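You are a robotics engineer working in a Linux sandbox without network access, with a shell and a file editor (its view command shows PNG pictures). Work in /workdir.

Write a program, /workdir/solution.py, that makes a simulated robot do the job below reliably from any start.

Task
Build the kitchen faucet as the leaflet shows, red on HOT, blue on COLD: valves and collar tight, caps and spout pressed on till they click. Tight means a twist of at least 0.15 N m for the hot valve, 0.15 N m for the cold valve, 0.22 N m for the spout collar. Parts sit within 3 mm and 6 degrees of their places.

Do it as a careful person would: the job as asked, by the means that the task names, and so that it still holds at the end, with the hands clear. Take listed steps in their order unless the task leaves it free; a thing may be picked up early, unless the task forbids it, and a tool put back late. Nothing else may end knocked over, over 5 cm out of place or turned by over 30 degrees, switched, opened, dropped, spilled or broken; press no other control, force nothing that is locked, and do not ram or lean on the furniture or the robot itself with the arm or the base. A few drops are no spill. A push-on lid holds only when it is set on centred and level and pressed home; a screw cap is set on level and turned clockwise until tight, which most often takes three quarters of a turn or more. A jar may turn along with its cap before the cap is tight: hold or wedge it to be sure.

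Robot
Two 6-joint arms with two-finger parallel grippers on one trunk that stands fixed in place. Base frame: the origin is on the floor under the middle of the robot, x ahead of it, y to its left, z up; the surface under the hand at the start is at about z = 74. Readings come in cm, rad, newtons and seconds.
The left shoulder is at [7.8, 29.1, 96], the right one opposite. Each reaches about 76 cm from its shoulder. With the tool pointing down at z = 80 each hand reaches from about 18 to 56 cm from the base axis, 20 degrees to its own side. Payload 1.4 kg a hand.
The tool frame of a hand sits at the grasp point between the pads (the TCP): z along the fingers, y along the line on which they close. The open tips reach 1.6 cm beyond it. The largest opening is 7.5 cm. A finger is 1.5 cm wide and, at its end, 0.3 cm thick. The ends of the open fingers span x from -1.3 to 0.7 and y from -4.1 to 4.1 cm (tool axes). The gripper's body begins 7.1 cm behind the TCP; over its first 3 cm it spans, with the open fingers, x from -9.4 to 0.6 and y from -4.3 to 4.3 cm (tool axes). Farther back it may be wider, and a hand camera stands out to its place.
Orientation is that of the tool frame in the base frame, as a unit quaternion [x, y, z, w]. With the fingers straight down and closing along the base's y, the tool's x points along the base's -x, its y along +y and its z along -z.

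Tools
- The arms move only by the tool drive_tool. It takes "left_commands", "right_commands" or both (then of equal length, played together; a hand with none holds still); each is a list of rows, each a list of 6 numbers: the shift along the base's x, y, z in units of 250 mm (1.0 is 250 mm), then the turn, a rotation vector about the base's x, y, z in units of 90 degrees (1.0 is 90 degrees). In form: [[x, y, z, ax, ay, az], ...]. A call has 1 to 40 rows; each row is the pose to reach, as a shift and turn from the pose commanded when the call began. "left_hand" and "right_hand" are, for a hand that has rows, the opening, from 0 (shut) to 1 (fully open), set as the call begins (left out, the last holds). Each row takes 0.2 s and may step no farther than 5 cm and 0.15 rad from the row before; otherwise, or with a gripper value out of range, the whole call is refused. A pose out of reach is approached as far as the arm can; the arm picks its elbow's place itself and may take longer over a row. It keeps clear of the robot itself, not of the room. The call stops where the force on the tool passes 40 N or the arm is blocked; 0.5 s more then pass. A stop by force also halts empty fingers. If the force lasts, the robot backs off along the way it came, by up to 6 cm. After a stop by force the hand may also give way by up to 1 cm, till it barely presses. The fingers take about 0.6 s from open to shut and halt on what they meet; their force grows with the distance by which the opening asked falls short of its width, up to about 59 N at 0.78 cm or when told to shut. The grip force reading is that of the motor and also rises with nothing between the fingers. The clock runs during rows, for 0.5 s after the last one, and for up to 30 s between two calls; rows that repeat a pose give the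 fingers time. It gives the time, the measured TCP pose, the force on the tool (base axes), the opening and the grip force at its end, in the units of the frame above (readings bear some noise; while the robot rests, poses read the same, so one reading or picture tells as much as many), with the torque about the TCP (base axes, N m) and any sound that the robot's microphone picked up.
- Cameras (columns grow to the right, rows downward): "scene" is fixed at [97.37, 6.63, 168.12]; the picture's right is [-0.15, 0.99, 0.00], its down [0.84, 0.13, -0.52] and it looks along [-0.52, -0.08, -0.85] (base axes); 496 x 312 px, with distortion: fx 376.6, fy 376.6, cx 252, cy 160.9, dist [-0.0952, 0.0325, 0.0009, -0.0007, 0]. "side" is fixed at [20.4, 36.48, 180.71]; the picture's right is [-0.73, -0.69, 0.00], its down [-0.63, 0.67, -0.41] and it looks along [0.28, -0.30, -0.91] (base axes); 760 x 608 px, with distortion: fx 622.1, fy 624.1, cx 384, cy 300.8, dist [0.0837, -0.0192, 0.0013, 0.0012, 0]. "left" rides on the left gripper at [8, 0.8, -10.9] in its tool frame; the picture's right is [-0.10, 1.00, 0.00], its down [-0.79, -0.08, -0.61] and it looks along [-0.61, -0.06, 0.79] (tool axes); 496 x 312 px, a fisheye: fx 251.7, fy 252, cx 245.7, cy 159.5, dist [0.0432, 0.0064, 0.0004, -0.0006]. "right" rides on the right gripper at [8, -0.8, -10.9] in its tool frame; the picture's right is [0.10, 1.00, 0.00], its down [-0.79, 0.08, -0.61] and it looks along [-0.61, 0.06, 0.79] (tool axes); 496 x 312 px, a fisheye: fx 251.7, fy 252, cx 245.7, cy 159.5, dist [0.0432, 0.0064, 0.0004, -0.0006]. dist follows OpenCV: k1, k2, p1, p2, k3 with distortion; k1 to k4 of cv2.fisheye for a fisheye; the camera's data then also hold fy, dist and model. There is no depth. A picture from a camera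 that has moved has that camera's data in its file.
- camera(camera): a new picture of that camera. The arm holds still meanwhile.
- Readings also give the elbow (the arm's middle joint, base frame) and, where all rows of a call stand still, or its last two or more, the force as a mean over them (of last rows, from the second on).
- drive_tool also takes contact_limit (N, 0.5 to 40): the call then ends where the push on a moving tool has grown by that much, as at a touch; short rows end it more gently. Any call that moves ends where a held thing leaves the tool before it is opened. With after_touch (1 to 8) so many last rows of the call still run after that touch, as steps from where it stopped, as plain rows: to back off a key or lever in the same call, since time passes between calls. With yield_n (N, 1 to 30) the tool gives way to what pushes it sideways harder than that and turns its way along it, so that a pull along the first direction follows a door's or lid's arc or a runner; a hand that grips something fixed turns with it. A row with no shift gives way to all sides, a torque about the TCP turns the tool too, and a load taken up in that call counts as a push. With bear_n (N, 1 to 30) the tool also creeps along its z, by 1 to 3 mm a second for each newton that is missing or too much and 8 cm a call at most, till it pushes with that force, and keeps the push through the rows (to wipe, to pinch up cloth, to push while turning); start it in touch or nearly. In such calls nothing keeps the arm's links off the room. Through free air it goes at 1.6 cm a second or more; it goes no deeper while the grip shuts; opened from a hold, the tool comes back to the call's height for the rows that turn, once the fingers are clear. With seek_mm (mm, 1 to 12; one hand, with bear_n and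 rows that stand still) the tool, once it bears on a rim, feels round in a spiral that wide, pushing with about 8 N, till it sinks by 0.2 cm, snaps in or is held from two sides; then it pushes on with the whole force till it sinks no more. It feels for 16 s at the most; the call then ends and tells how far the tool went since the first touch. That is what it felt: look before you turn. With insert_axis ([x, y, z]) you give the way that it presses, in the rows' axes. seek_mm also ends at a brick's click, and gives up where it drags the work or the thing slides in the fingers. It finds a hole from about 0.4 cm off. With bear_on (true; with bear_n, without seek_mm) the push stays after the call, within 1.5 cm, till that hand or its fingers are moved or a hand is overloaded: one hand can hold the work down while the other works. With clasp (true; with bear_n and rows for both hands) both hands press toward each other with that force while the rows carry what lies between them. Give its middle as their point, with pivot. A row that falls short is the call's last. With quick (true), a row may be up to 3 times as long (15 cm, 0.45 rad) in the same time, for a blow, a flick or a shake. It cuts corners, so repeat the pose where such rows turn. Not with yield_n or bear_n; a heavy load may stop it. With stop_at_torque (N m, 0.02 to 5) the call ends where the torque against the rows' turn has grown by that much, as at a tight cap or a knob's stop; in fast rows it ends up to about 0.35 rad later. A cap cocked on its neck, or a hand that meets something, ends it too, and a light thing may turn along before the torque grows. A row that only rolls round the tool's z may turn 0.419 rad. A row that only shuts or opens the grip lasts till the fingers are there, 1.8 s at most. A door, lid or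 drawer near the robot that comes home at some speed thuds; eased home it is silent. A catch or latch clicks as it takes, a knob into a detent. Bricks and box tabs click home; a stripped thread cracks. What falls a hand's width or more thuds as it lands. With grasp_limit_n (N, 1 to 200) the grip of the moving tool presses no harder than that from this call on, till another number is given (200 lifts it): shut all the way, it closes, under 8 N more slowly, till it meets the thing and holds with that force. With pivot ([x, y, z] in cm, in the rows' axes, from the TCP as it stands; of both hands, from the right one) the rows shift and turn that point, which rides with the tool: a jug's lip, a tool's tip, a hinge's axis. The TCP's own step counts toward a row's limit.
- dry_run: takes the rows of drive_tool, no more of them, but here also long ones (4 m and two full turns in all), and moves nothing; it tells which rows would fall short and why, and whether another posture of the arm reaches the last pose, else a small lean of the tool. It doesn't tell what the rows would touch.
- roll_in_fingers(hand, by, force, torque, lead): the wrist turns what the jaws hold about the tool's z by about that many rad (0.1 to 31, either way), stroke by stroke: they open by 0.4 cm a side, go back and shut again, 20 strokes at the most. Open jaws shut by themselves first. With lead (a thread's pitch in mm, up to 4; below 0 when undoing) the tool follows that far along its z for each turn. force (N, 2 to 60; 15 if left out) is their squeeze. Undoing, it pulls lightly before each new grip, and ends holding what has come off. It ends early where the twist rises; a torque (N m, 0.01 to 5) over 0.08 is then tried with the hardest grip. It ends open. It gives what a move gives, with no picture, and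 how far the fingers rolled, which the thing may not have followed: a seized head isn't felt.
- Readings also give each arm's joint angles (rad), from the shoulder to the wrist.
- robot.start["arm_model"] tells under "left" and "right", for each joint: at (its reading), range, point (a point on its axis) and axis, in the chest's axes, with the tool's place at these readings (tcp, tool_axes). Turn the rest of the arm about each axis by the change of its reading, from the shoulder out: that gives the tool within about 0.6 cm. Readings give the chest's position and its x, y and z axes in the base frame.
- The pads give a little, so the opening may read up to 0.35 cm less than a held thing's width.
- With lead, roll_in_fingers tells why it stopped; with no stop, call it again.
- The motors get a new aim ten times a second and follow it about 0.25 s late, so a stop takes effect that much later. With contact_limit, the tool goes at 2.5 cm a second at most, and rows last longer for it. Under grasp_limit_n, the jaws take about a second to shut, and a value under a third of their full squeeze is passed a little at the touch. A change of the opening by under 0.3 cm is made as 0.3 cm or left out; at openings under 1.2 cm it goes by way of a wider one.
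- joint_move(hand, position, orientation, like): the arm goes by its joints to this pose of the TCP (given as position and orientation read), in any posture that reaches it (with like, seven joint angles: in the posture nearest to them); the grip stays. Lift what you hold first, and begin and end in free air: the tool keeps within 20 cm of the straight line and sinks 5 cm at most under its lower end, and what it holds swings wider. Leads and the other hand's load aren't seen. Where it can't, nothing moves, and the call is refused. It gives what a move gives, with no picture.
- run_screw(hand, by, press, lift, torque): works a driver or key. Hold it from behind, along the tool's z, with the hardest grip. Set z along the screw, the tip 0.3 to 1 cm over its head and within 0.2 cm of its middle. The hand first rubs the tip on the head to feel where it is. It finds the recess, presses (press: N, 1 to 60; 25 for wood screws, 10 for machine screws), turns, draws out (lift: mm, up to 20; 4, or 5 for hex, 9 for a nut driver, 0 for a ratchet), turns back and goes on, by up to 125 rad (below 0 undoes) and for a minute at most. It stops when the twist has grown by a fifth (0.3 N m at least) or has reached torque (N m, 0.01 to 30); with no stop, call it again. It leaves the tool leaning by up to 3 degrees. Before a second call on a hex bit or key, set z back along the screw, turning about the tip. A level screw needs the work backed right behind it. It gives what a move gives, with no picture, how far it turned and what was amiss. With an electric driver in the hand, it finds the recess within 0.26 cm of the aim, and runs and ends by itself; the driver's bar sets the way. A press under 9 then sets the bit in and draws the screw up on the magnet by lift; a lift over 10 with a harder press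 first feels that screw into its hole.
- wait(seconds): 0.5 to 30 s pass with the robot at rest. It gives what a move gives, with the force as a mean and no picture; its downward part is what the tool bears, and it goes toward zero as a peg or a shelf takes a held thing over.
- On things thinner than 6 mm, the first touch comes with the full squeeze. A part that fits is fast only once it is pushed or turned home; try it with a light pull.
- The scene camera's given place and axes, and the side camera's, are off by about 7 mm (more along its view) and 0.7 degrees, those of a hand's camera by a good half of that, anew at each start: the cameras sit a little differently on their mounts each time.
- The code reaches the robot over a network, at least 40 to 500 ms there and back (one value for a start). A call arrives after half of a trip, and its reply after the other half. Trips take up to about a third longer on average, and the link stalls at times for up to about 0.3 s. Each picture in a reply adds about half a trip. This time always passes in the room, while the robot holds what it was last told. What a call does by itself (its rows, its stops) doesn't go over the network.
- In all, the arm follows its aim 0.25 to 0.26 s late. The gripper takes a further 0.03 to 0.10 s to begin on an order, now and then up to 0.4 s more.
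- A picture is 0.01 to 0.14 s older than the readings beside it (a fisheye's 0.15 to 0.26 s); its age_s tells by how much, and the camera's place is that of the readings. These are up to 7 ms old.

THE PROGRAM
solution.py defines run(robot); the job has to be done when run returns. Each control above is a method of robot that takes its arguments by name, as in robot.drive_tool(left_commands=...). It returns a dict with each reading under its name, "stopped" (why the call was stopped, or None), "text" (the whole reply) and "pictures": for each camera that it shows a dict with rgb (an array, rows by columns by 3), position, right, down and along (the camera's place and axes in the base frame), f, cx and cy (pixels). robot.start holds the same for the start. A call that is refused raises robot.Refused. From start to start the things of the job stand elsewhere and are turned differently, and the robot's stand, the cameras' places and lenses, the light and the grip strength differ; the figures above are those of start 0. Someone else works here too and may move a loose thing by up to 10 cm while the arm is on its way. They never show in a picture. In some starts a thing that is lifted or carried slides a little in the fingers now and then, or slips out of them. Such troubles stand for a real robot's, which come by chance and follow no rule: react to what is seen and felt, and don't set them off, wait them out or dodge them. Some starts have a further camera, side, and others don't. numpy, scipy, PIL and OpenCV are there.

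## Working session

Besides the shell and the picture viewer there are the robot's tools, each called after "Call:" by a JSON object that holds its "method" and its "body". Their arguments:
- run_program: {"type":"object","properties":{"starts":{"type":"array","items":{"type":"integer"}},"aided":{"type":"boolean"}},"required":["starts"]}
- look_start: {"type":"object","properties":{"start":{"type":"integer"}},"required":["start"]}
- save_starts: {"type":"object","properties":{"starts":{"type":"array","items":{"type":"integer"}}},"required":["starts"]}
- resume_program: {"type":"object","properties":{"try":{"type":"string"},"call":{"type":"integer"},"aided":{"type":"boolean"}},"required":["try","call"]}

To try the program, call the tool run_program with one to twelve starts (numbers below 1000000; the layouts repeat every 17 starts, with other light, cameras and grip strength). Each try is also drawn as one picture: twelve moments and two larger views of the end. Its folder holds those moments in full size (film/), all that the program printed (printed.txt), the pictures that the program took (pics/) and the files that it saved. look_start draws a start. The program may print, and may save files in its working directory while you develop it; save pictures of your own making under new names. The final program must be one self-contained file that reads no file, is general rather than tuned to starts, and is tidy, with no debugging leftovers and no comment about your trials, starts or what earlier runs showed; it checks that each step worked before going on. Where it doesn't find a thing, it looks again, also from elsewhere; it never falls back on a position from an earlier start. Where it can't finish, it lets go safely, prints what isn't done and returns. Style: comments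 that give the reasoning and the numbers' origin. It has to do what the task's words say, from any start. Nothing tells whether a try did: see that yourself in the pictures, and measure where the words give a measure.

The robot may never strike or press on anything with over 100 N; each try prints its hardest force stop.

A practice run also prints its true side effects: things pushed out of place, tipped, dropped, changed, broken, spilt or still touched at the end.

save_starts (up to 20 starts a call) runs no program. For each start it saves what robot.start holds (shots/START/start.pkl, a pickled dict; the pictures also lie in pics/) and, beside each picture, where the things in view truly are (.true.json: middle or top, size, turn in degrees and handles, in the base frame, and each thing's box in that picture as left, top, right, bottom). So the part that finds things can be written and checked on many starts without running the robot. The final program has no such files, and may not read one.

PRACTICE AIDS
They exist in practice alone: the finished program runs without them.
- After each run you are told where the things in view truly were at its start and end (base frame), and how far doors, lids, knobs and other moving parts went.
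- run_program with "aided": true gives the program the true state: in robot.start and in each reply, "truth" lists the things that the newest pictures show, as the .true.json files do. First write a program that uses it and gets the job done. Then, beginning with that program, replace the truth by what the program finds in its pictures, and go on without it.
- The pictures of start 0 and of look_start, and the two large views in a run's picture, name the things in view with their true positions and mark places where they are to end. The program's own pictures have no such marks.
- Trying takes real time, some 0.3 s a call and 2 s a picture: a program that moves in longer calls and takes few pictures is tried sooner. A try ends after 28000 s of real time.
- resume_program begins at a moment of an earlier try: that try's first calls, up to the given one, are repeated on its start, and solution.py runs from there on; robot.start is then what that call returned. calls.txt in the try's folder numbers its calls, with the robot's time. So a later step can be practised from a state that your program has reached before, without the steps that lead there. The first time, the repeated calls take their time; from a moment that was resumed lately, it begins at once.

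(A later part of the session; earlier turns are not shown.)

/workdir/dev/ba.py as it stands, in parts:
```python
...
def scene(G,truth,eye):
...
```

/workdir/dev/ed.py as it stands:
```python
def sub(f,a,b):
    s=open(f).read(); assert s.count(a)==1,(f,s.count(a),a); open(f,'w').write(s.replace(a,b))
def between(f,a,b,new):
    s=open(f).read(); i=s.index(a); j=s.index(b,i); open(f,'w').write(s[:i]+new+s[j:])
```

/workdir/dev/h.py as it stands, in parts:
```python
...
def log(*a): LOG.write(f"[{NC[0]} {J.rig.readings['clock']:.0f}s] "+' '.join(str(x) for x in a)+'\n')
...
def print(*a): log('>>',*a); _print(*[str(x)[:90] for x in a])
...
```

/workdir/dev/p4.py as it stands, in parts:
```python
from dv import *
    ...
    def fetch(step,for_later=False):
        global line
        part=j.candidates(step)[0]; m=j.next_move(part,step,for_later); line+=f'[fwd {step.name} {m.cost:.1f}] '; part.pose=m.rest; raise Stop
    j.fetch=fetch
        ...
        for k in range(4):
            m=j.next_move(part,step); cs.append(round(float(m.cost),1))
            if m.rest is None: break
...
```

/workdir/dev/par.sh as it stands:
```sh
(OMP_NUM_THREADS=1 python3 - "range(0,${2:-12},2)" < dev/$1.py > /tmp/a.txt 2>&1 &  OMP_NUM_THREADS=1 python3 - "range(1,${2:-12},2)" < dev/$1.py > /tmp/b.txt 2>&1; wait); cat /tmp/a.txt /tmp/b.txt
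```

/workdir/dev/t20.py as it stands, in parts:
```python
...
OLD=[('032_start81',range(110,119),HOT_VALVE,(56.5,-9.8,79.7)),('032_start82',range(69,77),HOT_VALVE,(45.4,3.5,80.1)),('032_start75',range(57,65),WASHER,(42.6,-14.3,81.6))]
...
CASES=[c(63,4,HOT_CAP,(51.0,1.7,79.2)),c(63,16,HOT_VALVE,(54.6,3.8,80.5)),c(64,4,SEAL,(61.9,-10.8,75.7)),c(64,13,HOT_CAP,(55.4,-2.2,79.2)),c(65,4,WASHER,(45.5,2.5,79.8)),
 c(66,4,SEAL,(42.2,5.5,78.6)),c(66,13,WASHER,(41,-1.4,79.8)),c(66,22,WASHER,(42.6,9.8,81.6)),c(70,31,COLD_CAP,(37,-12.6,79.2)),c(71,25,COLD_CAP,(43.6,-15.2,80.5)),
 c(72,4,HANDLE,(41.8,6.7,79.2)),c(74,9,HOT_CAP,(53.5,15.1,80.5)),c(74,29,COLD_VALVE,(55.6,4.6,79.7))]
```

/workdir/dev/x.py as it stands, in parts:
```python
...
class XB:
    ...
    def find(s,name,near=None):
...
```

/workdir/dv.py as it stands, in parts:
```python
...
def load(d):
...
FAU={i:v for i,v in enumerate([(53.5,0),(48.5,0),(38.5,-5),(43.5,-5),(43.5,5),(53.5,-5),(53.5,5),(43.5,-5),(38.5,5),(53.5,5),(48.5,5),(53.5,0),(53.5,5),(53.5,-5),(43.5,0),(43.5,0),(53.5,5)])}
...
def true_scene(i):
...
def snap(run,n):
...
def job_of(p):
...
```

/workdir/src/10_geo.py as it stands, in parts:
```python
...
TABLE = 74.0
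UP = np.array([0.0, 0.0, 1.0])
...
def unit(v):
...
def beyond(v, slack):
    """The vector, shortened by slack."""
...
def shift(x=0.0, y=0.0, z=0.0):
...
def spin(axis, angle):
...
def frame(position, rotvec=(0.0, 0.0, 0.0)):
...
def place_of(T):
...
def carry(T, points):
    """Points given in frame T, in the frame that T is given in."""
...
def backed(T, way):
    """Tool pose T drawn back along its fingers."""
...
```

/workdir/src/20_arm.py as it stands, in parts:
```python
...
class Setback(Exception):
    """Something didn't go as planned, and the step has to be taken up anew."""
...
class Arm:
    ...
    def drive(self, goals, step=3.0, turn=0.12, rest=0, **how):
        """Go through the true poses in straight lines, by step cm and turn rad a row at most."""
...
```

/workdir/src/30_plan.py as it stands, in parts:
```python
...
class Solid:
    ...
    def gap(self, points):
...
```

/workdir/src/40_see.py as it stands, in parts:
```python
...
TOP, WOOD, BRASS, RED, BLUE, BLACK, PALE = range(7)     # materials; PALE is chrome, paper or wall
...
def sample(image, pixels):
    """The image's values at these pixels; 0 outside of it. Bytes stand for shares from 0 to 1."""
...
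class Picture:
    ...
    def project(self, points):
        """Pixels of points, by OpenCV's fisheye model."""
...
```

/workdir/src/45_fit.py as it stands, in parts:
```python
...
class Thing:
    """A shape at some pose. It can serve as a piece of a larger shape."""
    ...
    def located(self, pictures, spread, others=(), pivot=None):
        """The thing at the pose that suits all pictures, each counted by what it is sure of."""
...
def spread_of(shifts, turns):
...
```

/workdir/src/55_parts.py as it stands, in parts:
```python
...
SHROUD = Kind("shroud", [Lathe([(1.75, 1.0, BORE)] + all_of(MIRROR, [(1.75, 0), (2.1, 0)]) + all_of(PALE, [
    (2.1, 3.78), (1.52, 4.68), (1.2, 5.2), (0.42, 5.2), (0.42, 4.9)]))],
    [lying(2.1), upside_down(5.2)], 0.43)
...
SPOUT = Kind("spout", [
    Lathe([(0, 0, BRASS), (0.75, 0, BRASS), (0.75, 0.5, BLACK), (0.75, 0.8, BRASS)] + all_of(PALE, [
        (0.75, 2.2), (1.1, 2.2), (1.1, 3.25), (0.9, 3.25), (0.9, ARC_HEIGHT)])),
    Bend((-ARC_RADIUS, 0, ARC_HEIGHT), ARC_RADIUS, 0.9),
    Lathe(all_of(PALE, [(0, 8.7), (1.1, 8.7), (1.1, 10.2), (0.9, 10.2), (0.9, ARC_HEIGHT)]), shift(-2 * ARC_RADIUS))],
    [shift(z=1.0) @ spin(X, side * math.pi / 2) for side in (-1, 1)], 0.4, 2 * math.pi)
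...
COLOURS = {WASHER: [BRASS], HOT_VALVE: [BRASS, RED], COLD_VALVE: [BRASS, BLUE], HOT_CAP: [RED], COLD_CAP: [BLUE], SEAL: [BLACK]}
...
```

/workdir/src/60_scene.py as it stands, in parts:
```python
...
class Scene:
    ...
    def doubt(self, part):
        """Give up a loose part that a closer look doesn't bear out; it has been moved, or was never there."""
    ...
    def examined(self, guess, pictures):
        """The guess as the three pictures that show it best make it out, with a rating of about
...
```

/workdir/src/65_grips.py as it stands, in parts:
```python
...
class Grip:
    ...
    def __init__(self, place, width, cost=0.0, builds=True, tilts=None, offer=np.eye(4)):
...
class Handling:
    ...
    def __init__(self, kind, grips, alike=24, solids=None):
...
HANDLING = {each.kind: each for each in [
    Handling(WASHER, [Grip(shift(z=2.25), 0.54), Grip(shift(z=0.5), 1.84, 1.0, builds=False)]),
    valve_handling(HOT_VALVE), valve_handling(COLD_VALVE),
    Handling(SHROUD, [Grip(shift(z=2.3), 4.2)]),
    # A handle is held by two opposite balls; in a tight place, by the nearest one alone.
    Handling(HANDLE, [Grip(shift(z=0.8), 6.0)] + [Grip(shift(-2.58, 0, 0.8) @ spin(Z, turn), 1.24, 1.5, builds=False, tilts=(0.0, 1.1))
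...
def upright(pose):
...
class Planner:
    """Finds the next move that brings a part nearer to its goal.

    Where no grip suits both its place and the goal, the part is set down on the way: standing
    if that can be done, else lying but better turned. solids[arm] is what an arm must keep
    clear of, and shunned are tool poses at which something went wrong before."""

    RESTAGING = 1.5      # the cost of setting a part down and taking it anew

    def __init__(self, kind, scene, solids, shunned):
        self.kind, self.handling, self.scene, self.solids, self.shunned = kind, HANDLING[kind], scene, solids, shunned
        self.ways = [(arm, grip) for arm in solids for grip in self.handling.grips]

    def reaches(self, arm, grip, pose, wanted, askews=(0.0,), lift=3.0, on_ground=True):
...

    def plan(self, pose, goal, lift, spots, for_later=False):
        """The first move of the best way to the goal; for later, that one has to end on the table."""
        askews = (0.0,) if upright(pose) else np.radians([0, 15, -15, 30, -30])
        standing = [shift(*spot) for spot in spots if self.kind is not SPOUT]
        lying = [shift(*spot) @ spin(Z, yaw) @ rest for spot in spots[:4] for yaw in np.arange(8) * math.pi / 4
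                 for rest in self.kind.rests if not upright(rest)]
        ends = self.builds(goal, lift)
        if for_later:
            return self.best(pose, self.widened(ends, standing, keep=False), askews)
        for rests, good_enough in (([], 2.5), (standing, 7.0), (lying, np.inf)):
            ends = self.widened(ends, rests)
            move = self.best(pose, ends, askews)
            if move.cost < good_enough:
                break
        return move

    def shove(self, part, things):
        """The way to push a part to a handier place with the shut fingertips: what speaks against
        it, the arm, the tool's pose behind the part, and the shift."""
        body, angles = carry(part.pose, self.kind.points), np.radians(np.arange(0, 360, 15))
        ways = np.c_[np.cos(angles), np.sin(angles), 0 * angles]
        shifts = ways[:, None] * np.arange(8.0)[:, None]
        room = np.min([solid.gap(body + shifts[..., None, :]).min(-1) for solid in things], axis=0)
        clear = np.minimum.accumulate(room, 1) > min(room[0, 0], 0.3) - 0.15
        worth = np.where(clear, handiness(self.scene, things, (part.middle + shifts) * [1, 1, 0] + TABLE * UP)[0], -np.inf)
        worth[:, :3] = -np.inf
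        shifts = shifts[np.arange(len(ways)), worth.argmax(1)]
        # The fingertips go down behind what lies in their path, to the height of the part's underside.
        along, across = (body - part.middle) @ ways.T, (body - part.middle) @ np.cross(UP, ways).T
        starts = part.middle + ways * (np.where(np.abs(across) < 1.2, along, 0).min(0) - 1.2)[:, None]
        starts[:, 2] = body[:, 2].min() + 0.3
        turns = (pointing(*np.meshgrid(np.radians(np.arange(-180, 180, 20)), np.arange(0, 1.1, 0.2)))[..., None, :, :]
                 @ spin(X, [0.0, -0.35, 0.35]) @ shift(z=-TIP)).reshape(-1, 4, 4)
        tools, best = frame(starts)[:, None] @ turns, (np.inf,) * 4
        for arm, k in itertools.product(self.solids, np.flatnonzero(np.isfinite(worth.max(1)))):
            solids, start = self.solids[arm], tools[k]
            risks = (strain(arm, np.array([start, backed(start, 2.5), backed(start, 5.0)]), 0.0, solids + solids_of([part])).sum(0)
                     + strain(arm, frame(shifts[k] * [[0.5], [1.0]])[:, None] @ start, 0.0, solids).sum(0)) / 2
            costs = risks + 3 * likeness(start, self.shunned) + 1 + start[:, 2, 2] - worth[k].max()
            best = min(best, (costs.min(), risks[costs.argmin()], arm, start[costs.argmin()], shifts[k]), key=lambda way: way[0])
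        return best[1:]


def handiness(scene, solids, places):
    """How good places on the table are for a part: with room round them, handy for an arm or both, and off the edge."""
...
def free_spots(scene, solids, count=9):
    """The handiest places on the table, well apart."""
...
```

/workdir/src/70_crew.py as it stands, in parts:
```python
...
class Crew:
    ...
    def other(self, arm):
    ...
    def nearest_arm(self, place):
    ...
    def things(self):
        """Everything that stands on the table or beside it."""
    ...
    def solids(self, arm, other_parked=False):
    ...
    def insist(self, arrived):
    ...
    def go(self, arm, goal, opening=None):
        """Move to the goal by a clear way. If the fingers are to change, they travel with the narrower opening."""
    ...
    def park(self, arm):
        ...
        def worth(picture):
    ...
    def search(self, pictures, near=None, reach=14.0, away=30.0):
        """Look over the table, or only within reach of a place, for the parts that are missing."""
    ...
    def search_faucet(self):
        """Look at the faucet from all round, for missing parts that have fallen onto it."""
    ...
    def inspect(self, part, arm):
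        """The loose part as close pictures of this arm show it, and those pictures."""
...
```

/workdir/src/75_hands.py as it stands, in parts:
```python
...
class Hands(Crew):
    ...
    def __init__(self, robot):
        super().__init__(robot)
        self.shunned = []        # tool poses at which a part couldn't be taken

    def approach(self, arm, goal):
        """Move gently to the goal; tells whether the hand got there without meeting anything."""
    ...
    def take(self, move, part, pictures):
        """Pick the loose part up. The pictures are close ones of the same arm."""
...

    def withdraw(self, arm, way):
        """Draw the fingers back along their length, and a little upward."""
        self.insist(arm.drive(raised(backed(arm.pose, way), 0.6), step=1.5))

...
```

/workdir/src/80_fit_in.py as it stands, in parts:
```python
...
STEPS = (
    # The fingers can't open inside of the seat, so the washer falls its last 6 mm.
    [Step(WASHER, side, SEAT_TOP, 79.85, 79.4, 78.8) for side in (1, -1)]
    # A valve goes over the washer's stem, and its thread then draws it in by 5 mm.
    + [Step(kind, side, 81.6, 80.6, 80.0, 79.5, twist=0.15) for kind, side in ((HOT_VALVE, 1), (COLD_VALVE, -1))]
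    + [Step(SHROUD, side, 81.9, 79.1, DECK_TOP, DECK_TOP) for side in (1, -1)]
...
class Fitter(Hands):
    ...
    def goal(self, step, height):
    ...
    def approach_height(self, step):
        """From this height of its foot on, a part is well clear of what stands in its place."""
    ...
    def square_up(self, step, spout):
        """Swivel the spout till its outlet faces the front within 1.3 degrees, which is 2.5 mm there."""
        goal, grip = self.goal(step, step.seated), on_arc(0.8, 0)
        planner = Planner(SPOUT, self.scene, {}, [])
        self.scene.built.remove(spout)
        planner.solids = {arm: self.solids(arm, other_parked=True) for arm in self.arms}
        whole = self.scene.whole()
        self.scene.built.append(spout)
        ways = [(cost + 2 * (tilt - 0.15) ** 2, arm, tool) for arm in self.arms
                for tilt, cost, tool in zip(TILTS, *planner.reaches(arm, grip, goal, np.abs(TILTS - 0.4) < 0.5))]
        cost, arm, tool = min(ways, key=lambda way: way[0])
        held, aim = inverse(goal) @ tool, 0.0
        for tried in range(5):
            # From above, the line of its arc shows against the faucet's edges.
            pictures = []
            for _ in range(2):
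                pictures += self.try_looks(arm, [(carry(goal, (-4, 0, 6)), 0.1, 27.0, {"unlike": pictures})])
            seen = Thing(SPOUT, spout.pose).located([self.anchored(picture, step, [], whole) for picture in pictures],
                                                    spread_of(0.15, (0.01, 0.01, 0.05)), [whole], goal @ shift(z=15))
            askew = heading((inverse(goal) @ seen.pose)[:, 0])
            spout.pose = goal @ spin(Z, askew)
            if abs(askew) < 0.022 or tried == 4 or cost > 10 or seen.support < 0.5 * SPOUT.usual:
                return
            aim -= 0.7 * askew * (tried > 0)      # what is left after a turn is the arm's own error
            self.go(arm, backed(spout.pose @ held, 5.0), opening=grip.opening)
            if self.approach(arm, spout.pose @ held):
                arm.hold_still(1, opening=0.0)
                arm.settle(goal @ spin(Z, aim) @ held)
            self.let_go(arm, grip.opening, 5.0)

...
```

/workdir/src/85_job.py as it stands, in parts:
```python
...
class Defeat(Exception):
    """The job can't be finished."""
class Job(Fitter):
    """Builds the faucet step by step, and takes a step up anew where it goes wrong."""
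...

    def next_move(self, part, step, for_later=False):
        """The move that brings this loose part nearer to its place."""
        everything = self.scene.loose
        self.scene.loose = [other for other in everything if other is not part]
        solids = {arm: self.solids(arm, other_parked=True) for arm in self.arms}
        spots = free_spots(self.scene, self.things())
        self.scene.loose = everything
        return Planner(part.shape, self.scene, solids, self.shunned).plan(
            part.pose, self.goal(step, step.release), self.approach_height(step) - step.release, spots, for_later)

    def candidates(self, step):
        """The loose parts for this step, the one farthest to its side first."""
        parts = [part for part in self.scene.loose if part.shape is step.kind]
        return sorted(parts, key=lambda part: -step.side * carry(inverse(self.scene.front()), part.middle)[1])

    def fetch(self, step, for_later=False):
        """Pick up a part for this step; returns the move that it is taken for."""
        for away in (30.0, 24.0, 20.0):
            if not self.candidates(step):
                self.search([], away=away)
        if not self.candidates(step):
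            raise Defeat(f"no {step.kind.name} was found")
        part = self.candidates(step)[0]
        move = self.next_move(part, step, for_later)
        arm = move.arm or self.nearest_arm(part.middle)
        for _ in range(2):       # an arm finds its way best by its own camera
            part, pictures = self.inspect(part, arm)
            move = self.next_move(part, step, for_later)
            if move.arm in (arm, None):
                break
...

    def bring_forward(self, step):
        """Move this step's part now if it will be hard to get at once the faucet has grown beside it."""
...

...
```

```bash
cd /workdir && python3 - <<'E'
exec(open('dev/ed.py').read())
f='src/85_job.py'
between(f,'    def next_move(self','    def candidates(self','''    def next_move(self, part, step, for_later=False):
        """The move that brings this loose part nearer to its place."""
        return self.planner(part).plan(part.pose, self.goal(step, step.release), self.approach_height(step) - step.release, for_later)

''')
between(f,'    def fetch(self','    def bring_forward(self','''    def find(self, step):
        """A loose part for this step; if none is known, it is looked for, ever more closely."""
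        for away in (30.0, 24.0, 20.0):
            if not self.candidates(step) and step.kind in COLOURS:
                self.search_faucet()
            if not self.candidates(step):
                self.search([], away=away)
        if not self.candidates(step):
            raise Defeat(f"no {step.kind.name} was found")
        return self.candidates(step)[0]

    def size_up(self, part, step, for_later):
        """The part as it shows from close by, its next move, and the pictures that the moving arm took of it."""
        arm = self.next_move(part, step, for_later).arm or self.nearest_arm(part.middle)
        for _ in range(2):       # an arm finds its way best by its own camera
            part, pictures = self.inspect(part, arm)
            move = self.next_move(part, step, for_later)
            if move.arm in (arm, None):
                break
            arm = move.arm
        return part, move, [picture for picture in pictures if picture.arm is move.arm]

    def fetch(self, step, for_later=False):
        """Pick up a part for this step; returns the move that it is taken for."""
        part, move, pictures = self.size_up(self.find(step), step, for_later)
        for _ in range(3):
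            if move.risk > 7 and self.shove(part, move.risk - 3):
                part, move, pictures = self.size_up(part, step, for_later)
        if move.cost > 30:
            if part.rating < 0.8:
                self.scene.doubt(part)
            raise Setback(f"the {step.kind.name} is out of reach")
        self.park(self.other(move.arm))
        self.take(move, part, pictures)
        return move

''')
f='src/75_hands.py'
sub(f,'''# tool poses at which a part couldn't be taken
''','''# tool poses at which a part couldn't be taken or moved

    def planner(self, part):
        """A planner for this part, which knows of everything else as an obstacle."""
        rest = copy.copy(self)
        rest.scene = copy.copy(self.scene)
        rest.scene.loose, rest.scene.built = ([other for other in parts if other is not part] for parts in (self.scene.loose, self.scene.built))
        return Planner(part.shape, rest.scene, rest.things(), {arm: rest.solids(arm, other_parked=True) for arm in self.arms}, self.shunned)
''')
sub(f,'''    def withdraw(self''','''    def shove(self, part, most):
        """Push a loose part out of a tight place, if there is a way that risks no more than that."""
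        risk, arm, start, way = self.planner(part).shove(part)
        if risk > min(most, 10):
            return False
        self.shunned.append(start)
        self.park(self.other(arm))
        self.go(arm, backed(start, 5.0), opening=0.0)
        if self.approach(arm, start):
            self.approach(arm, frame(way + 0.6 * unit(way)) @ start)      # the first 6 mm only close the gap
            part.pose = frame(beyond((place_of(arm.pose) - place_of(start)) * [1, 1, 0], 0.6)) @ part.pose
            self.insist(arm.drive(frame(-0.6 * unit(way)) @ arm.pose))
        self.withdraw(arm, 5.0)
        return True

    def withdraw(self''')
f='src/65_grips.py'
sub(f,'''    if that can be done, else lying but better turned. solids[arm] is what an arm must keep
    clear of, and shunned are tool poses at which something went wrong before."""''','''    if that can be done, else lying but better turned. The part must keep clear of things, and an
    arm of solids[arm]; shunned are tool poses at which something went wrong before."""''')
sub(f,'''    def __init__(self, kind, scene, solids, shunned):
        self.kind, self.handling, self.scene, self.solids, self.shunned = kind, HANDLING[kind], scene, solids, shunned
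''','''    def __init__(self, kind, scene, things, solids, shunned):
        self.kind, self.scene, self.things, self.solids, self.shunned = kind, scene, things, solids, shunned
        self.handling = HANDLING[kind]
''')
sub(f,'def plan(self, pose, goal, lift, spots, for_later=False):','def plan(self, pose, goal, lift, for_later=False):')
sub(f,'''        standing = [shift(*spot)''','''        spots = free_spots(self.scene, self.things)
        standing = [shift(*spot)''')
sub(f,'def shove(self, part, things):','def shove(self, part):')
sub(f,'''        room = np.min([solid.gap(body + shifts[..., None, :]).min(-1) for solid in things], axis=0)''','''        room = np.min([solid.gap(body + shifts[..., None, :]).min(-1) for solid in self.things], axis=0)''')
sub(f,'handiness(self.scene, things, (part','handiness(self.scene, self.things, (part')
sub(f,'(np.inf,) * 4','(np.inf, np.inf, None, None, None)')
f='src/80_fit_in.py'
between(f,'        planner = Planner(SPOUT','        ways = [(cost','''        planner = self.planner(spout)
        whole = planner.scene.whole()
''')
E
cat > dev/p7.py <<'E'
from dv import *
# the hard cases of p6 anew
OUT=pickle.load(open('/workdir/v/p6_0.pkl','rb'))+pickle.load(open('/workdir/v/p6_1.pkl','rb'))
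def case(i,k,pose):
    S,A=true_scene(i); j=Job.__new__(Job); j.arms=list(A.values()); j.rig=j.arms[0].rig; j.scene=S; j.unseen=[]; j.shunned=[]; j.daring=0
    for step in STEPS[:k+1]:
        S.loose.remove(j.candidates(step)[0])
        if step is not STEPS[k]: S.built.append(Thing(step.kind,j.goal(step,step.seated)))
    q=Thing(step.kind,pose); S.loose.append(q); return j,q,step
if __name__=='__main__':
  for i,k,pose,c in OUT:
    if c>12 and i in eval(sys.argv[1]):
        j,q,step=case(i,k,pose); m=j.next_move(q,step)
        line=f"{i} {step.name} {np.round(q.middle-(*FAU[i],74),1)} {'up' if upright(q.pose) else 'lying'} cost {m.cost:.1f} risk {m.risk:.1f}"
        for _ in range(3):
            if m.risk>7:
                t0=time.time(); r,a,st,w=j.planner(q).shove(q)
                line+=f' | shove {r:.1f} {w} {time.time()-t0:.0f}s'
                if r>min(10,m.risk-3): break
                q.pose=frame(w)@q.pose; m=j.next_move(q,step); line+=f' -> {m.cost:.1f}/{m.risk:.1f}'
        print(line,flush=True)
E
sh dev/par.sh p7 17
```

```text
0 hot cap [ 6.7 -7.2  0.8] up cost 133.6 risk 113.6 | shove 38.4 [0. 3. 0.] 1s
0 seal [-0.1 -0.3  4.6] up cost 24.5 risk 24.1 | shove inf None 0s
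2 cold cap [-6.  -3.6  1. ] lying cost inf risk inf | shove 0.6 [-1.81  6.76  0.  ] 1s -> 2.7/1.1
6 hot washer [ 6.8 16.2  0.6] lying cost 13.0 risk 1.8
6 hot washer [ 3.6 36.9  0.6] lying cost 13.9 risk 2.9
6 hot washer [ 8.8 14.4  0.6] lying cost 13.5 risk 2.2
8 hot washer [-13.1  17.3   0.6] lying cost 13.9 risk 1.9
8 hot cap [-6.7  7.6  0.7] up cost 12.9 risk 11.4 | shove 7.5 [0. 3. 0.] 1s -> 2.2/0.7
8 cold cap [14.6  3.   0.8] up cost 21.9 risk 0.5
8 collar [7.  6.3 2.4] up cost 84.1 risk 76.2 | shove 0.8 [ 3.5  -6.06  0.  ] 1s -> 4.3/0.5
12 cold washer [-10.7  13.1   0.6] lying cost 14.3 risk 2.9
12 cold cap [ 7.5 13.6  0.7] up cost 15.2 risk 14.4 | shove 1.4 [0. 4. 0.] 1s -> 0.6/0.1
14 hot cap [ 6.1 -6.2  1. ] lying cost inf risk inf | shove 1.6 [0. 3. 0.] 1s -> inf/inf | shove 2.3 [-0. -5.  0.] 1s -> inf/inf | shove 1.4 [0. 3. 0.] 1s -> inf/inf
16 cold washer [ 6.4 -4.4  0.6] lying cost inf risk inf | shove 22.7 [1.81 6.76 0.  ] 1s
16 hot cap [11.6 -3.   0.7] up cost 27.3 risk 26.1 | shove 18.2 [-0.78 -2.9   0.  ] 1s
1 hot washer [19.9 30.1  0.6] lying cost 14.2 risk 5.1
3 cold cap [-5.9 -5.2  0.7] up cost 92.5 risk 92.4 | shove 0.3 [-0. -3.  0.] 1s -> 86.1/85.9 | shove 0.3 [-0. -3.  0.] 1s -> 90.7/90.6 | shove 0.2 [-0. -7.  0.] 1s -> 0.1/0.1
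5 hot washer [-6.9 13.9  0.6] lying cost 13.3 risk 2.5
5 cold valve [-6.5 -1.8  1.3] lying cost inf risk inf | shove 0.3 [-1.81  6.76  0.  ] 1s -> 2.8/0.9
5 cold cap [  3.9 -12.4   3.9] up cost 128.2 risk 108.5 | shove 4.4 [4.95 4.95 0.  ] 1s -> 5.7/1.0
5 cold cap [ 7.3 -9.9  1. ] lying cost 12.4 risk 8.1 | shove 5.8 [0. 3. 0.] 1s
7 hot washer [-2.8 16.6  0.6] lying cost inf risk inf | shove 20.8 [-7.  0.  0.] 0s
9 seal [11.6 -2.7  0.2] up cost 35.8 risk 32.9 | shove 18.7 [ 0.78 -2.9   0.  ] 1s
13 hot washer [-16.   17.5   0.6] lying cost 13.3 risk 2.6
13 cold washer [8.2 7.7 0.6] lying cost 12.8 risk 2.0
15 cold cap [ -6.  -12.9   0.8] up cost 23.8 risk 13.8 | shove 0.2 [-0. -7.  0.] 1s -> 7.2/0.7
```

```bash
cd /workdir && python3 - <<'E'
exec(open('dev/ed.py').read())
f='src/65_grips.py'
sub(f,'''        shifts = ways[:, None] * np.arange(8.0)[:, None]
''','''        lengths = np.arange(11.0)
        shifts = ways[:, None] * lengths[:, None]
''')
sub(f,'''        worth = np.where(clear, handiness(self.scene, self.things, (part.middle + shifts) * [1, 1, 0] + TABLE * UP)[0], -np.inf)
        worth[:, :3] = -np.inf
''','''        worth = handiness(self.scene, self.things, (part.middle + shifts) * [1, 1, 0] + TABLE * UP)[0] + 0.1 * np.minimum(lengths, 7)
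        worth[~clear | (lengths < 3)] = -np.inf
''')
sub('src/75_hands.py','min(most, 10)','min(most, 25)')
sub('dev/p7.py','min(10,m.risk-3)','min(25,m.risk-3)')
E
sh dev/par.sh p7 17 | grep shove
sed -i 's/cs.append(round(float(m.cost),1))/cs.append(round(float(m.cost),1)); line+=f"<RISK {step.name} {m.risk:.1f}> "*bool(m.risk>4)/' dev/p4.py; sed -i 's/{m.cost:.1f}\] /{m.cost:.1f} risk {m.risk:.1f}] /' dev/p4.py; sh dev/par.sh p4 17
```

```text
0 hot cap [ 6.7 -7.2  0.8] up cost 133.6 risk 113.6 | shove 66.5 [ -0. -10.   0.] 1s
0 seal [-0.1 -0.3  4.6] up cost 24.5 risk 24.1 | shove inf None 0s
2 cold cap [-6.  -3.6  1. ] lying cost inf risk inf | shove 0.6 [-2.59  9.66  0.  ] 1s -> 2.5/0.9
8 hot cap [-6.7  7.6  0.7] up cost 12.9 risk 11.4 | shove 13.6 [-6.36  6.36  0.  ] 1s
8 collar [7.  6.3 2.4] up cost 84.1 risk 76.2 | shove 0.8 [ 3.5  -6.06  0.  ] 1s -> 4.3/0.5
12 cold cap [ 7.5 13.6  0.7] up cost 15.2 risk 14.4 | shove 1.4 [0. 4. 0.] 1s -> 0.6/0.1
14 hot cap [ 6.1 -6.2  1. ] lying cost inf risk inf | shove 5.3 [ -0. -10.   0.] 1s -> 4.7/0.6
16 cold washer [ 6.4 -4.4  0.6] lying cost inf risk inf | shove 19.0 [2.59 9.66 0.  ] 1s -> 12.6/1.6
16 hot cap [11.6 -3.   0.7] up cost 27.3 risk 26.1 | shove 18.2 [-0.78 -2.9   0.  ] 1s -> 9.8/8.6 | shove 21.6 [0.78 2.9  0.  ] 1s
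3 cold cap [-5.9 -5.2  0.7] up cost 92.5 risk 92.4 | shove 2.9 [-2.59  9.66  0.  ] 1s -> 0.3/0.1
5 cold valve [-6.5 -1.8  1.3] lying cost inf risk inf | shove 0.3 [-2.59  9.66  0.  ] 1s -> 2.4/0.7
5 cold cap [  3.9 -12.4   3.9] up cost 128.2 risk 108.5 | shove 0.9 [-5.   -8.66  0.  ] 1s -> 4.7/0.0
5 cold cap [ 7.3 -9.9  1. ] lying cost 12.4 risk 8.1 | shove 9.6 [-0. -8.  0.] 1s
7 hot washer [-2.8 16.6  0.6] lying cost inf risk inf | shove 20.8 [-7.  0.  0.] 0s -> 8.9/3.6
9 seal [11.6 -2.7  0.2] up cost 35.8 risk 32.9 | shove 18.0 [-0.78 -2.9   0.  ] 1s -> 4.6/1.8
15 cold cap [ -6.  -12.9   0.8] up cost 23.8 risk 13.8 | shove 0.1 [-0. -9.  0.] 1s -> 7.2/0.7
0: hot valve [5.8, 2.4] | hot handle [6.6, 1.0] | 
2: hot valve [8.8, 2.2, 0.0] | collar [3.5, 1.8, 0.0] | 
4: 
6: cold valve [5.1, 0.1] | 
8: hot handle [6.9, 0.7] | 
10: cold valve [4.2, 0.3] | 
12: cold valve [6.0, 0.5] | 
14: cold valve [4.3, 1.9, 0.0] | 
16: 
1: 
3: cold valve [7.3, 2.7, 0.0] | 
5: [fwd cold cap 1.6 risk 0.0] 
7: cold valve [4.3, 2.0] | 
9: hot valve [4.0, 1.8, 0.0] | hot handle [4.8, 0.8] | seal [4.3, 0.6] | 
11: cold valve [6.4, 0.2] | 
13: hot valve [5.2, 2.0] | cold valve [4.7, 1.7, 0.0] | 
15: cold valve [4.4, 0.0] | 
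```

```bash
cd /workdir && grep -h BLIND runs/0{29,31,32}_start*/log.txt | cut -c1-170 | awk '{$1="";$2="";print}' | sort -k5,5 -k7,7nr | head -40; grep -n "shroud" runs/032_start83/log.txt | cut -c1-220 | head -30
```

```text
  check pic 120 BLIND False rating 0.63 0.24/121 0.31/139 off [ 0.29 -0.99 -0.35] err [ 0.31 -20.97 -0.37] tilt 8/0 true [43.5, 15.2, 81.0] yaw -168.0
  check pic 235 BLIND False rating 0.63 0.23/137 0.31/152 off [ 0.24 -0.85 -0.49] err [ 0.34 -20.96 -0.5 ] tilt 6/0 true [43.5, 10.2, 81.0] yaw -14.0
  check pic 108 BLIND False rating 0.62 0.21/140 0.33/166 off [ 0.54 -0.99 -0.15] err [ 0.36 -20.97 -0.18] tilt 9/0 true [43.5, 15.2, 81.0] yaw -168.0
  check pic 163 BLIND False rating 0.62 0.17/142 0.36/158 off [ 0.56 -0.97 -0.24] err [ 0.41 -20.89 -0.28] tilt 10/0 true [43.5, 10.2, 81.0] yaw -14.0
  check pic 179 BLIND False rating 0.61 0.27/121 0.27/135 off [ 0.17 -0.88 -0.65] err [ 0.29 -20.95 -0.67] tilt 7/0 true [43.5, 10.2, 81.0] yaw -14.0
  check pic 96 BLIND False rating 0.61 0.24/119 0.29/134 off [ 0.27 -0.93 -0.48] err [ 0.32 -20.93 -0.51] tilt 8/0 true [43.5, 15.2, 81.0] yaw -168.0
  check pic 133 BLIND False rating 0.59 0.23/120 0.29/137 off [ 0.26 -0.96 -0.43] err [ 0.3 -20.94 -0.46] tilt 8/0 true [43.5, 15.2, 81.0] yaw -168.0
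  check pic 107 BLIND False rating 0.52 0.29/167 0.16/153 off [ 0.46 1.01 -0.29] err [-0.02 -8.41 4.67] tilt 10/90 true [48.9, 19.1, 76.0] yaw -167.0
  check pic 420 BLIND False rating 0.52 0.24/184 0.19/205 off [ 0.57 0.77 -0.01] err [-0.93 10.51 10.96] tilt 10/36 true [39.4, 0.1, 79.4] yaw -89.0
  check pic 193 BLIND False rating 0.51 0.11/157 0.32/180 off [ 0.48 -0.95 0.12] err [ 0.39 -21. 0.1 ] tilt 7/0 true [43.5, 10.2, 81.0] yaw -14.0
  check pic 132 BLIND False rating 0.48 0.23/143 0.19/160 off [-0.2 -0.71 -0.24] err [ 0.09 -20.92 -0.28] tilt 9/0 true [53.6, 15.1, 81.0] yaw 150.0
  check pic 268 BLIND False rating 0.48 0.18/135 0.20/208 off [ 0.37 0.57 -0.51] err [11.75 8.13 10.47] tilt 8/28 true [24.0, 1.4, 79.3] yaw -90.0
  check pic 260 BLIND False rating 0.46 0.18/169 0.19/183 off [-1.03 -0.04 -0.41] err [-16.11 39.23 5.8 ] tilt 9/1 true [70.1, -38.4, 83.4] yaw -26.0
  check pic 207 BLIND False rating 0.44 0.19/248 0.16/234 off [-1.02 -0.16 0.34] err [ 9.13 -0.67 11.2 ] tilt 4/29 true [24.0, -7.4, 79.3] yaw -84.0
  check pic 189 BLIND False rating 0.39 0.18/248 0.12/246 off [-0.38 -0.62 -0.36] err [11.92 -9.24 5.68] tilt 13/90 true [41.0, 14.1, 75.7] yaw -15.0
  check pic 190 BLIND False rating 0.39 0.16/249 0.14/243 off [-0.68 -0.2 0.08] err [35.03 8.92 75.54] tilt 11/90 true [17.6, -3.7, 6.3] yaw -177.0
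  check pic 68 BLIND False rating 0.38 0.11/28 0.35/28 off [0.02 0.03 0.04] err [ 0.13 -20.32 0.04] tilt 0/0 true [53.4, 5.2, 80.2] yaw -37.0
  check pic 66 BLIND False rating 0.36 0.27/28 0.16/28 off [-0.02 0.07 -0.06] err [ 0.87 -0.76 -1.46] tilt 1/0 true [42.6, -14.3, 81.6] yaw 98.0
  check pic 223 BLIND False rating 0.32 0.14/239 0.10/240 off [0.15 0.23 0.08] err [35.66 9. 75.55] tilt 9/90 true [17.6, -3.7, 6.3] yaw -177.0
  check pic 176 BLIND False rating 0.31 0.16/234 0.08/237 off [ 0.11 -0.14 0.05] err [ 31.92 -35.98 80.15] tilt 2/90 true [16.7, 35.9, 1.7] yaw -99.0
  check pic 139 BLIND False rating 0.29 0.11/236 0.12/246 off [-0.14 -0.02 0.03] err [24.16 6.94 9.63] tilt 1/0 true [29.2, 3.2, 74.8] yaw 105.0
  check pic 128 BLIND False rating 0.28 0.16/134 0.12/133 off [-0.56 0.07 -1.09] err [ 18.98 -17.62 4.85] tilt 12/0 true [34.6, 2.4, 77.3] yaw 65.0
  check pic 121 BLIND False rating 0.26 0.14/133 0.13/133 off [-0.46 -0.21 -1.16] err [ 9.61 -30.06 6.78] tilt 11/90 true [44.0, 20.0, 75.3] yaw 132.0
  check pic 90 BLIND False rating 0.26 0.14/135 0.12/134 off [-0.51 -0.03 -1.09] err [ 18.89 -17.7 4.86] tilt 10/0 true [34.7, 2.5, 77.3] yaw 67.0
  check pic 128 BLIND False rating 0.25 0.22/53 0.16/47 off [-0.18 0.56 -0.37] err [-15.16 -7.96 10.58] tilt 1/87 true [58.5, 18.7, 75.0] yaw -89.0
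  check pic 96 BLIND False rating 0.25 0.13/135 0.12/135 off [-0.19 -0.3 -1.15] err [ 7.4 -22.37 4.81] tilt 9/0 true [36.1, 12.4, 77.3] yaw 142.0
  check pic 120 BLIND False rating 0.19 0.11/129 0.09/128 off [ 0.03 0.39 -1.35] err [-2.93 15.06 2.23] tilt 5/90 true [56.5, -9.8, 79.7] yaw -4.0
  check pic 78 BLIND False rating 0.19 0.13/143 0.06/141 off [-0.5 0.65 -0.15] err [-1.86 6.79 2.97] tilt 13/79 true [45.4, 3.5, 80.1] yaw 167.0
  check pic 205 BLIND False rating 0.10 0.09/51 0.07/51 off [ 0.04 -0.05 0.1 ] err [ -1.96 -18.71 11.25] tilt 0/0 true [55.5, 28.8, 74.8] yaw -12.0
  check pic 126 BLIND True rating 0.78 0.60/51 0.63/55 off [-0.02 -0.04 0.1 ] err [-0.02 0.01 -0.05] tilt 0/0 true [53.5, 15.1, 86.1] yaw 118.0
  check pic 127 BLIND True rating 0.52 0.40/28 0.23/28 off [ 0.01 0.16 -0.06] err [ 0.89 -0.69 -1.46] tilt 0/0 true [42.6, -14.3, 81.6] yaw 98.0
2:[87 123s] loose [('hot valve', 1.23), ('handle', 1.19), ('seal', 1.18), ('handle', 1.14), ('cold valve', 1.1), ('shroud', 1.09), ('shroud', 1.08), ('collar', 1.06), ('washer', 1.06), ('hot cap', 1.04), ('cold cap', 0.9
5:[87 123s]    next_move shroud left grip 0 cost 0.3 tilt 23>23 from [31.93 23.85 76.63] rest None
104:[685 1211s] STEP hot shroud
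105:[685 1211s]    next_move shroud left grip 0 cost 0.0 tilt 8>8 from [36.1  34.78 76.61] rest None
107:[692 1224s]    next_move shroud left grip 0 cost 0.0 tilt 7>8 from [36.27 34.62 76.65] rest None
110:[701 1243s]    insert SETBACK dev drop hot shroud
111:[701 1243s] >> Setback: dev drop hot shroud
112:[724 1273s]    search pic 140 for ['shroud'] near [46.08 21.15 84.3 ] {'reach': np.float64(13.238826948140325)} found [('shroud', 1.14, [48.5, 20.1, 76.0])] truth [('valve shroud', [49.3, 19.6, 76.1], 90), ('valve sh
113:[724 1273s] STEP hot shroud
114:[724 1273s]    next_move shroud left grip 0 cost 0.0 tilt 8>8 from [31.93 23.85 76.63] rest None
116:[730 1287s]    next_move shroud left grip 0 cost 0.0 tilt 7>8 from [32.17 23.75 76.62] rest None
122:[781 1354s] STEP cold shroud
123:[781 1354s]    next_move shroud left grip 0 cost 5.6 tilt 38>37 from [48.48 20.06 76.02] rest (array([31.22,  7.74, 74.  ]), np.True_)
125:[789 1369s]    next_move shroud left grip 0 cost 5.5 tilt 38>37 from [48.61 20.01 75.97] rest (array([31.22,  7.74, 74.  ]), np.True_)
129:[800 1393s]    set_down SETBACK dev drop cold shroud
130:[800 1393s] >> Setback: dev drop cold shroud
132:[830 1437s]    search pic 161 for ['shroud'] near [33.01 10.21 87.93] {'reach': np.float64(13.238826948140325)} found [] truth [('valve shroud', [75.7, -3.8, 2.1], 90), ('valve shroud', [43.5, 10.2, 81.0], 0)]
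133:[830 1437s] STEP cold shroud
135:[836 1449s]    next_move shroud right grip 0 cost 0.1 tilt 7>8 from [ 43.28 -10.36  80.72] rest None
137:[842 1457s]    next_move shroud left grip 0 cost 4.3 tilt 59>52 from [42.18 -5.77 80.43] rest (array([31.33, -3.16, 76.1 ]), np.False_)
138:[852 1483s]    inspect SETBACK the shroud isn't where it was
139:[852 1483s] >> Setback: the shroud isn't where it was
140:[880 1523s]    search pic 177 for ['shroud'] near [42.18 -5.77 80.43] {'reach': np.float64(13.238826948140325)} found [] truth [('valve shroud', [75.7, -3.8, 2.1], 90), ('valve shroud', [43.5, 10.2, 81.0], 0)]
141:[880 1523s] STEP cold shroud
143:[886 1534s]    next_move shroud right grip 0 cost 0.0 tilt 3>8 from [ 43.16 -10.41  80.33] rest None
144:[895 1548s]    inspect SETBACK the shroud isn't where it was
145:[895 1548s] >> Setback: the shroud isn't where it was
146:[923 1588s]    search pic 191 for ['shroud'] near [ 43.16 -10.41  80.33] {'reach': np.float64(13.238826948140325)} found [] truth [('valve shroud', [75.7, -3.8, 2.1], 90), ('valve shroud', [43.5, 10.2, 81.0], 0)]
147:[923 1588s] STEP cold shroud
149:[1006 1746s]    search pic 218 for ['shroud'] near None {'away': 30.0} found [('shroud', 0.81, [62.9, 26.3, 76.1])] truth [('valve shroud', [75.7, -3.8, 2.1], 90), ('valve shroud', [43.5, 10.2, 81.0], 0)]
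```

```bash
cd /workdir && python3 - <<'E'
exec(open('dev/t20.py').read())
def brassy(part):
    pts=carry(part.pose,part.shape.points[::3]); 
    return np.mean([sample(f.picture.materials,f.picture.project(pts))[:,BRASS].mean() for f in part.fits])
for i in (7,15):
    run,ns,k,p=(CASES+OLD)[i]; S,P,G=case(run,ns); pt=carry(G,p)
    if i==15: P=[snap(run,n) for n in (126,127)]
    else: P=P[1:3]
    j=job_of(P[-1]); step=STEPS[0 if i==7 else 1]
    for a in range(6):
        g=Thing(k,j.goal(step,step.entry)@spin(Z,a*math.pi/3)@shift(0.9)); q=g.located(P,spread_of(.4,.15),[S.whole()])
        e=S.examined(Thing(k,q.pose),P)
        print(i,a,round(q.support/k.usual,2),q.middle-pt,round(e.rating,2))
# phantom shrouds and true chrome
for n in (163,179,235):
    P=[snap('032_start83',m) for m in (n-1,n)]; j=job_of(P[-1]); step=STEPS[5]
    q=Thing(SHROUD,j.goal(step,step.release)).located(P,spread_of(.4,.15),[j.scene.whole()]); print('phantom',q.support/SHROUD.usual,brassy(q))
import re
for run in ('031_start63','031_start64','031_start65','031_start66','031_start70'):
    for l in open(f'runs/{run}/log.txt'):
        if 'STEP' in l: step=[s for s in STEPS if s.name==l.split('STEP ')[1].strip()][0]
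        m=re.search(r'check pic (\d+) True',l)
        if m and step.kind not in COLOURS:
            P=[snap(run,int(m[1])-d) for d in (1,0)]; j=job_of(P[-1])
            q=Thing(step.kind,j.goal(step,step.rests_at)).located(P,spread_of(.2,.05),[j.scene.whole()]); print(step.name,round(q.support/step.kind.usual,2),round(float(brassy(q)),2),end=' | ')
    print()
E
```

```text
7 0 0.49 [ 1.05  0.77 -0.26] 0.0
7 1 0.49 [ 1.13  0.97 -0.35] 0.0
7 2 0.53 [ 0.75  0.65 -0.12] 0.91
7 3 0.92 [ 0.01 -0.1   0.3 ] 0.92
7 4 0.93 [-0.   -0.18  0.35] 0.91
7 5 0.27 [ 0.94 -0.6   0.06] 0.0
15 0 0.12 [ 2.27 -0.92  0.47] 0.0
15 1 0.2 [1.61 0.26 0.51] 0.0
15 2 0.82 [0.11 0.06 0.08] 0.81
15 3 0.8 [ 0.04 -0.03  0.21] 0.81
15 4 0.25 [ 0.3  -1.88 -0.06] 0.0
15 5 0.27 [ 1.61 -1.83 -0.28] 0.0
phantom 0.505291200716773 0.32333237
phantom 0.6999607687260052 0.32051435
phantom 0.6433091566616944 0.34682235

hot shroud 1.12 0.0 | cold shroud 0.79 0.0 | hot handle 1.06 0.01 | cold handle 0.9 0.0 | collar 1.3 0.0 | spout 1.16 0.0 | 
hot shroud 1.18 0.04 | cold shroud 0.88 0.01 | hot handle 1.07 0.06 | cold handle 0.99 0.03 | collar 1.19 0.0 | spout 1.23 0.0 | 
hot shroud 1.11 0.03 | cold shroud 0.99 0.0 | hot handle 1.01 0.04 | cold handle 1.04 0.02 | collar 1.17 0.0 | spout 0.99 0.0 | 
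hot shroud 1.13 0.02 | cold shroud 1.21 0.03 | hot handle 0.98 0.05 | cold handle 1.02 0.04 | collar 1.13 0.0 | spout 1.15 0.0 | 
```

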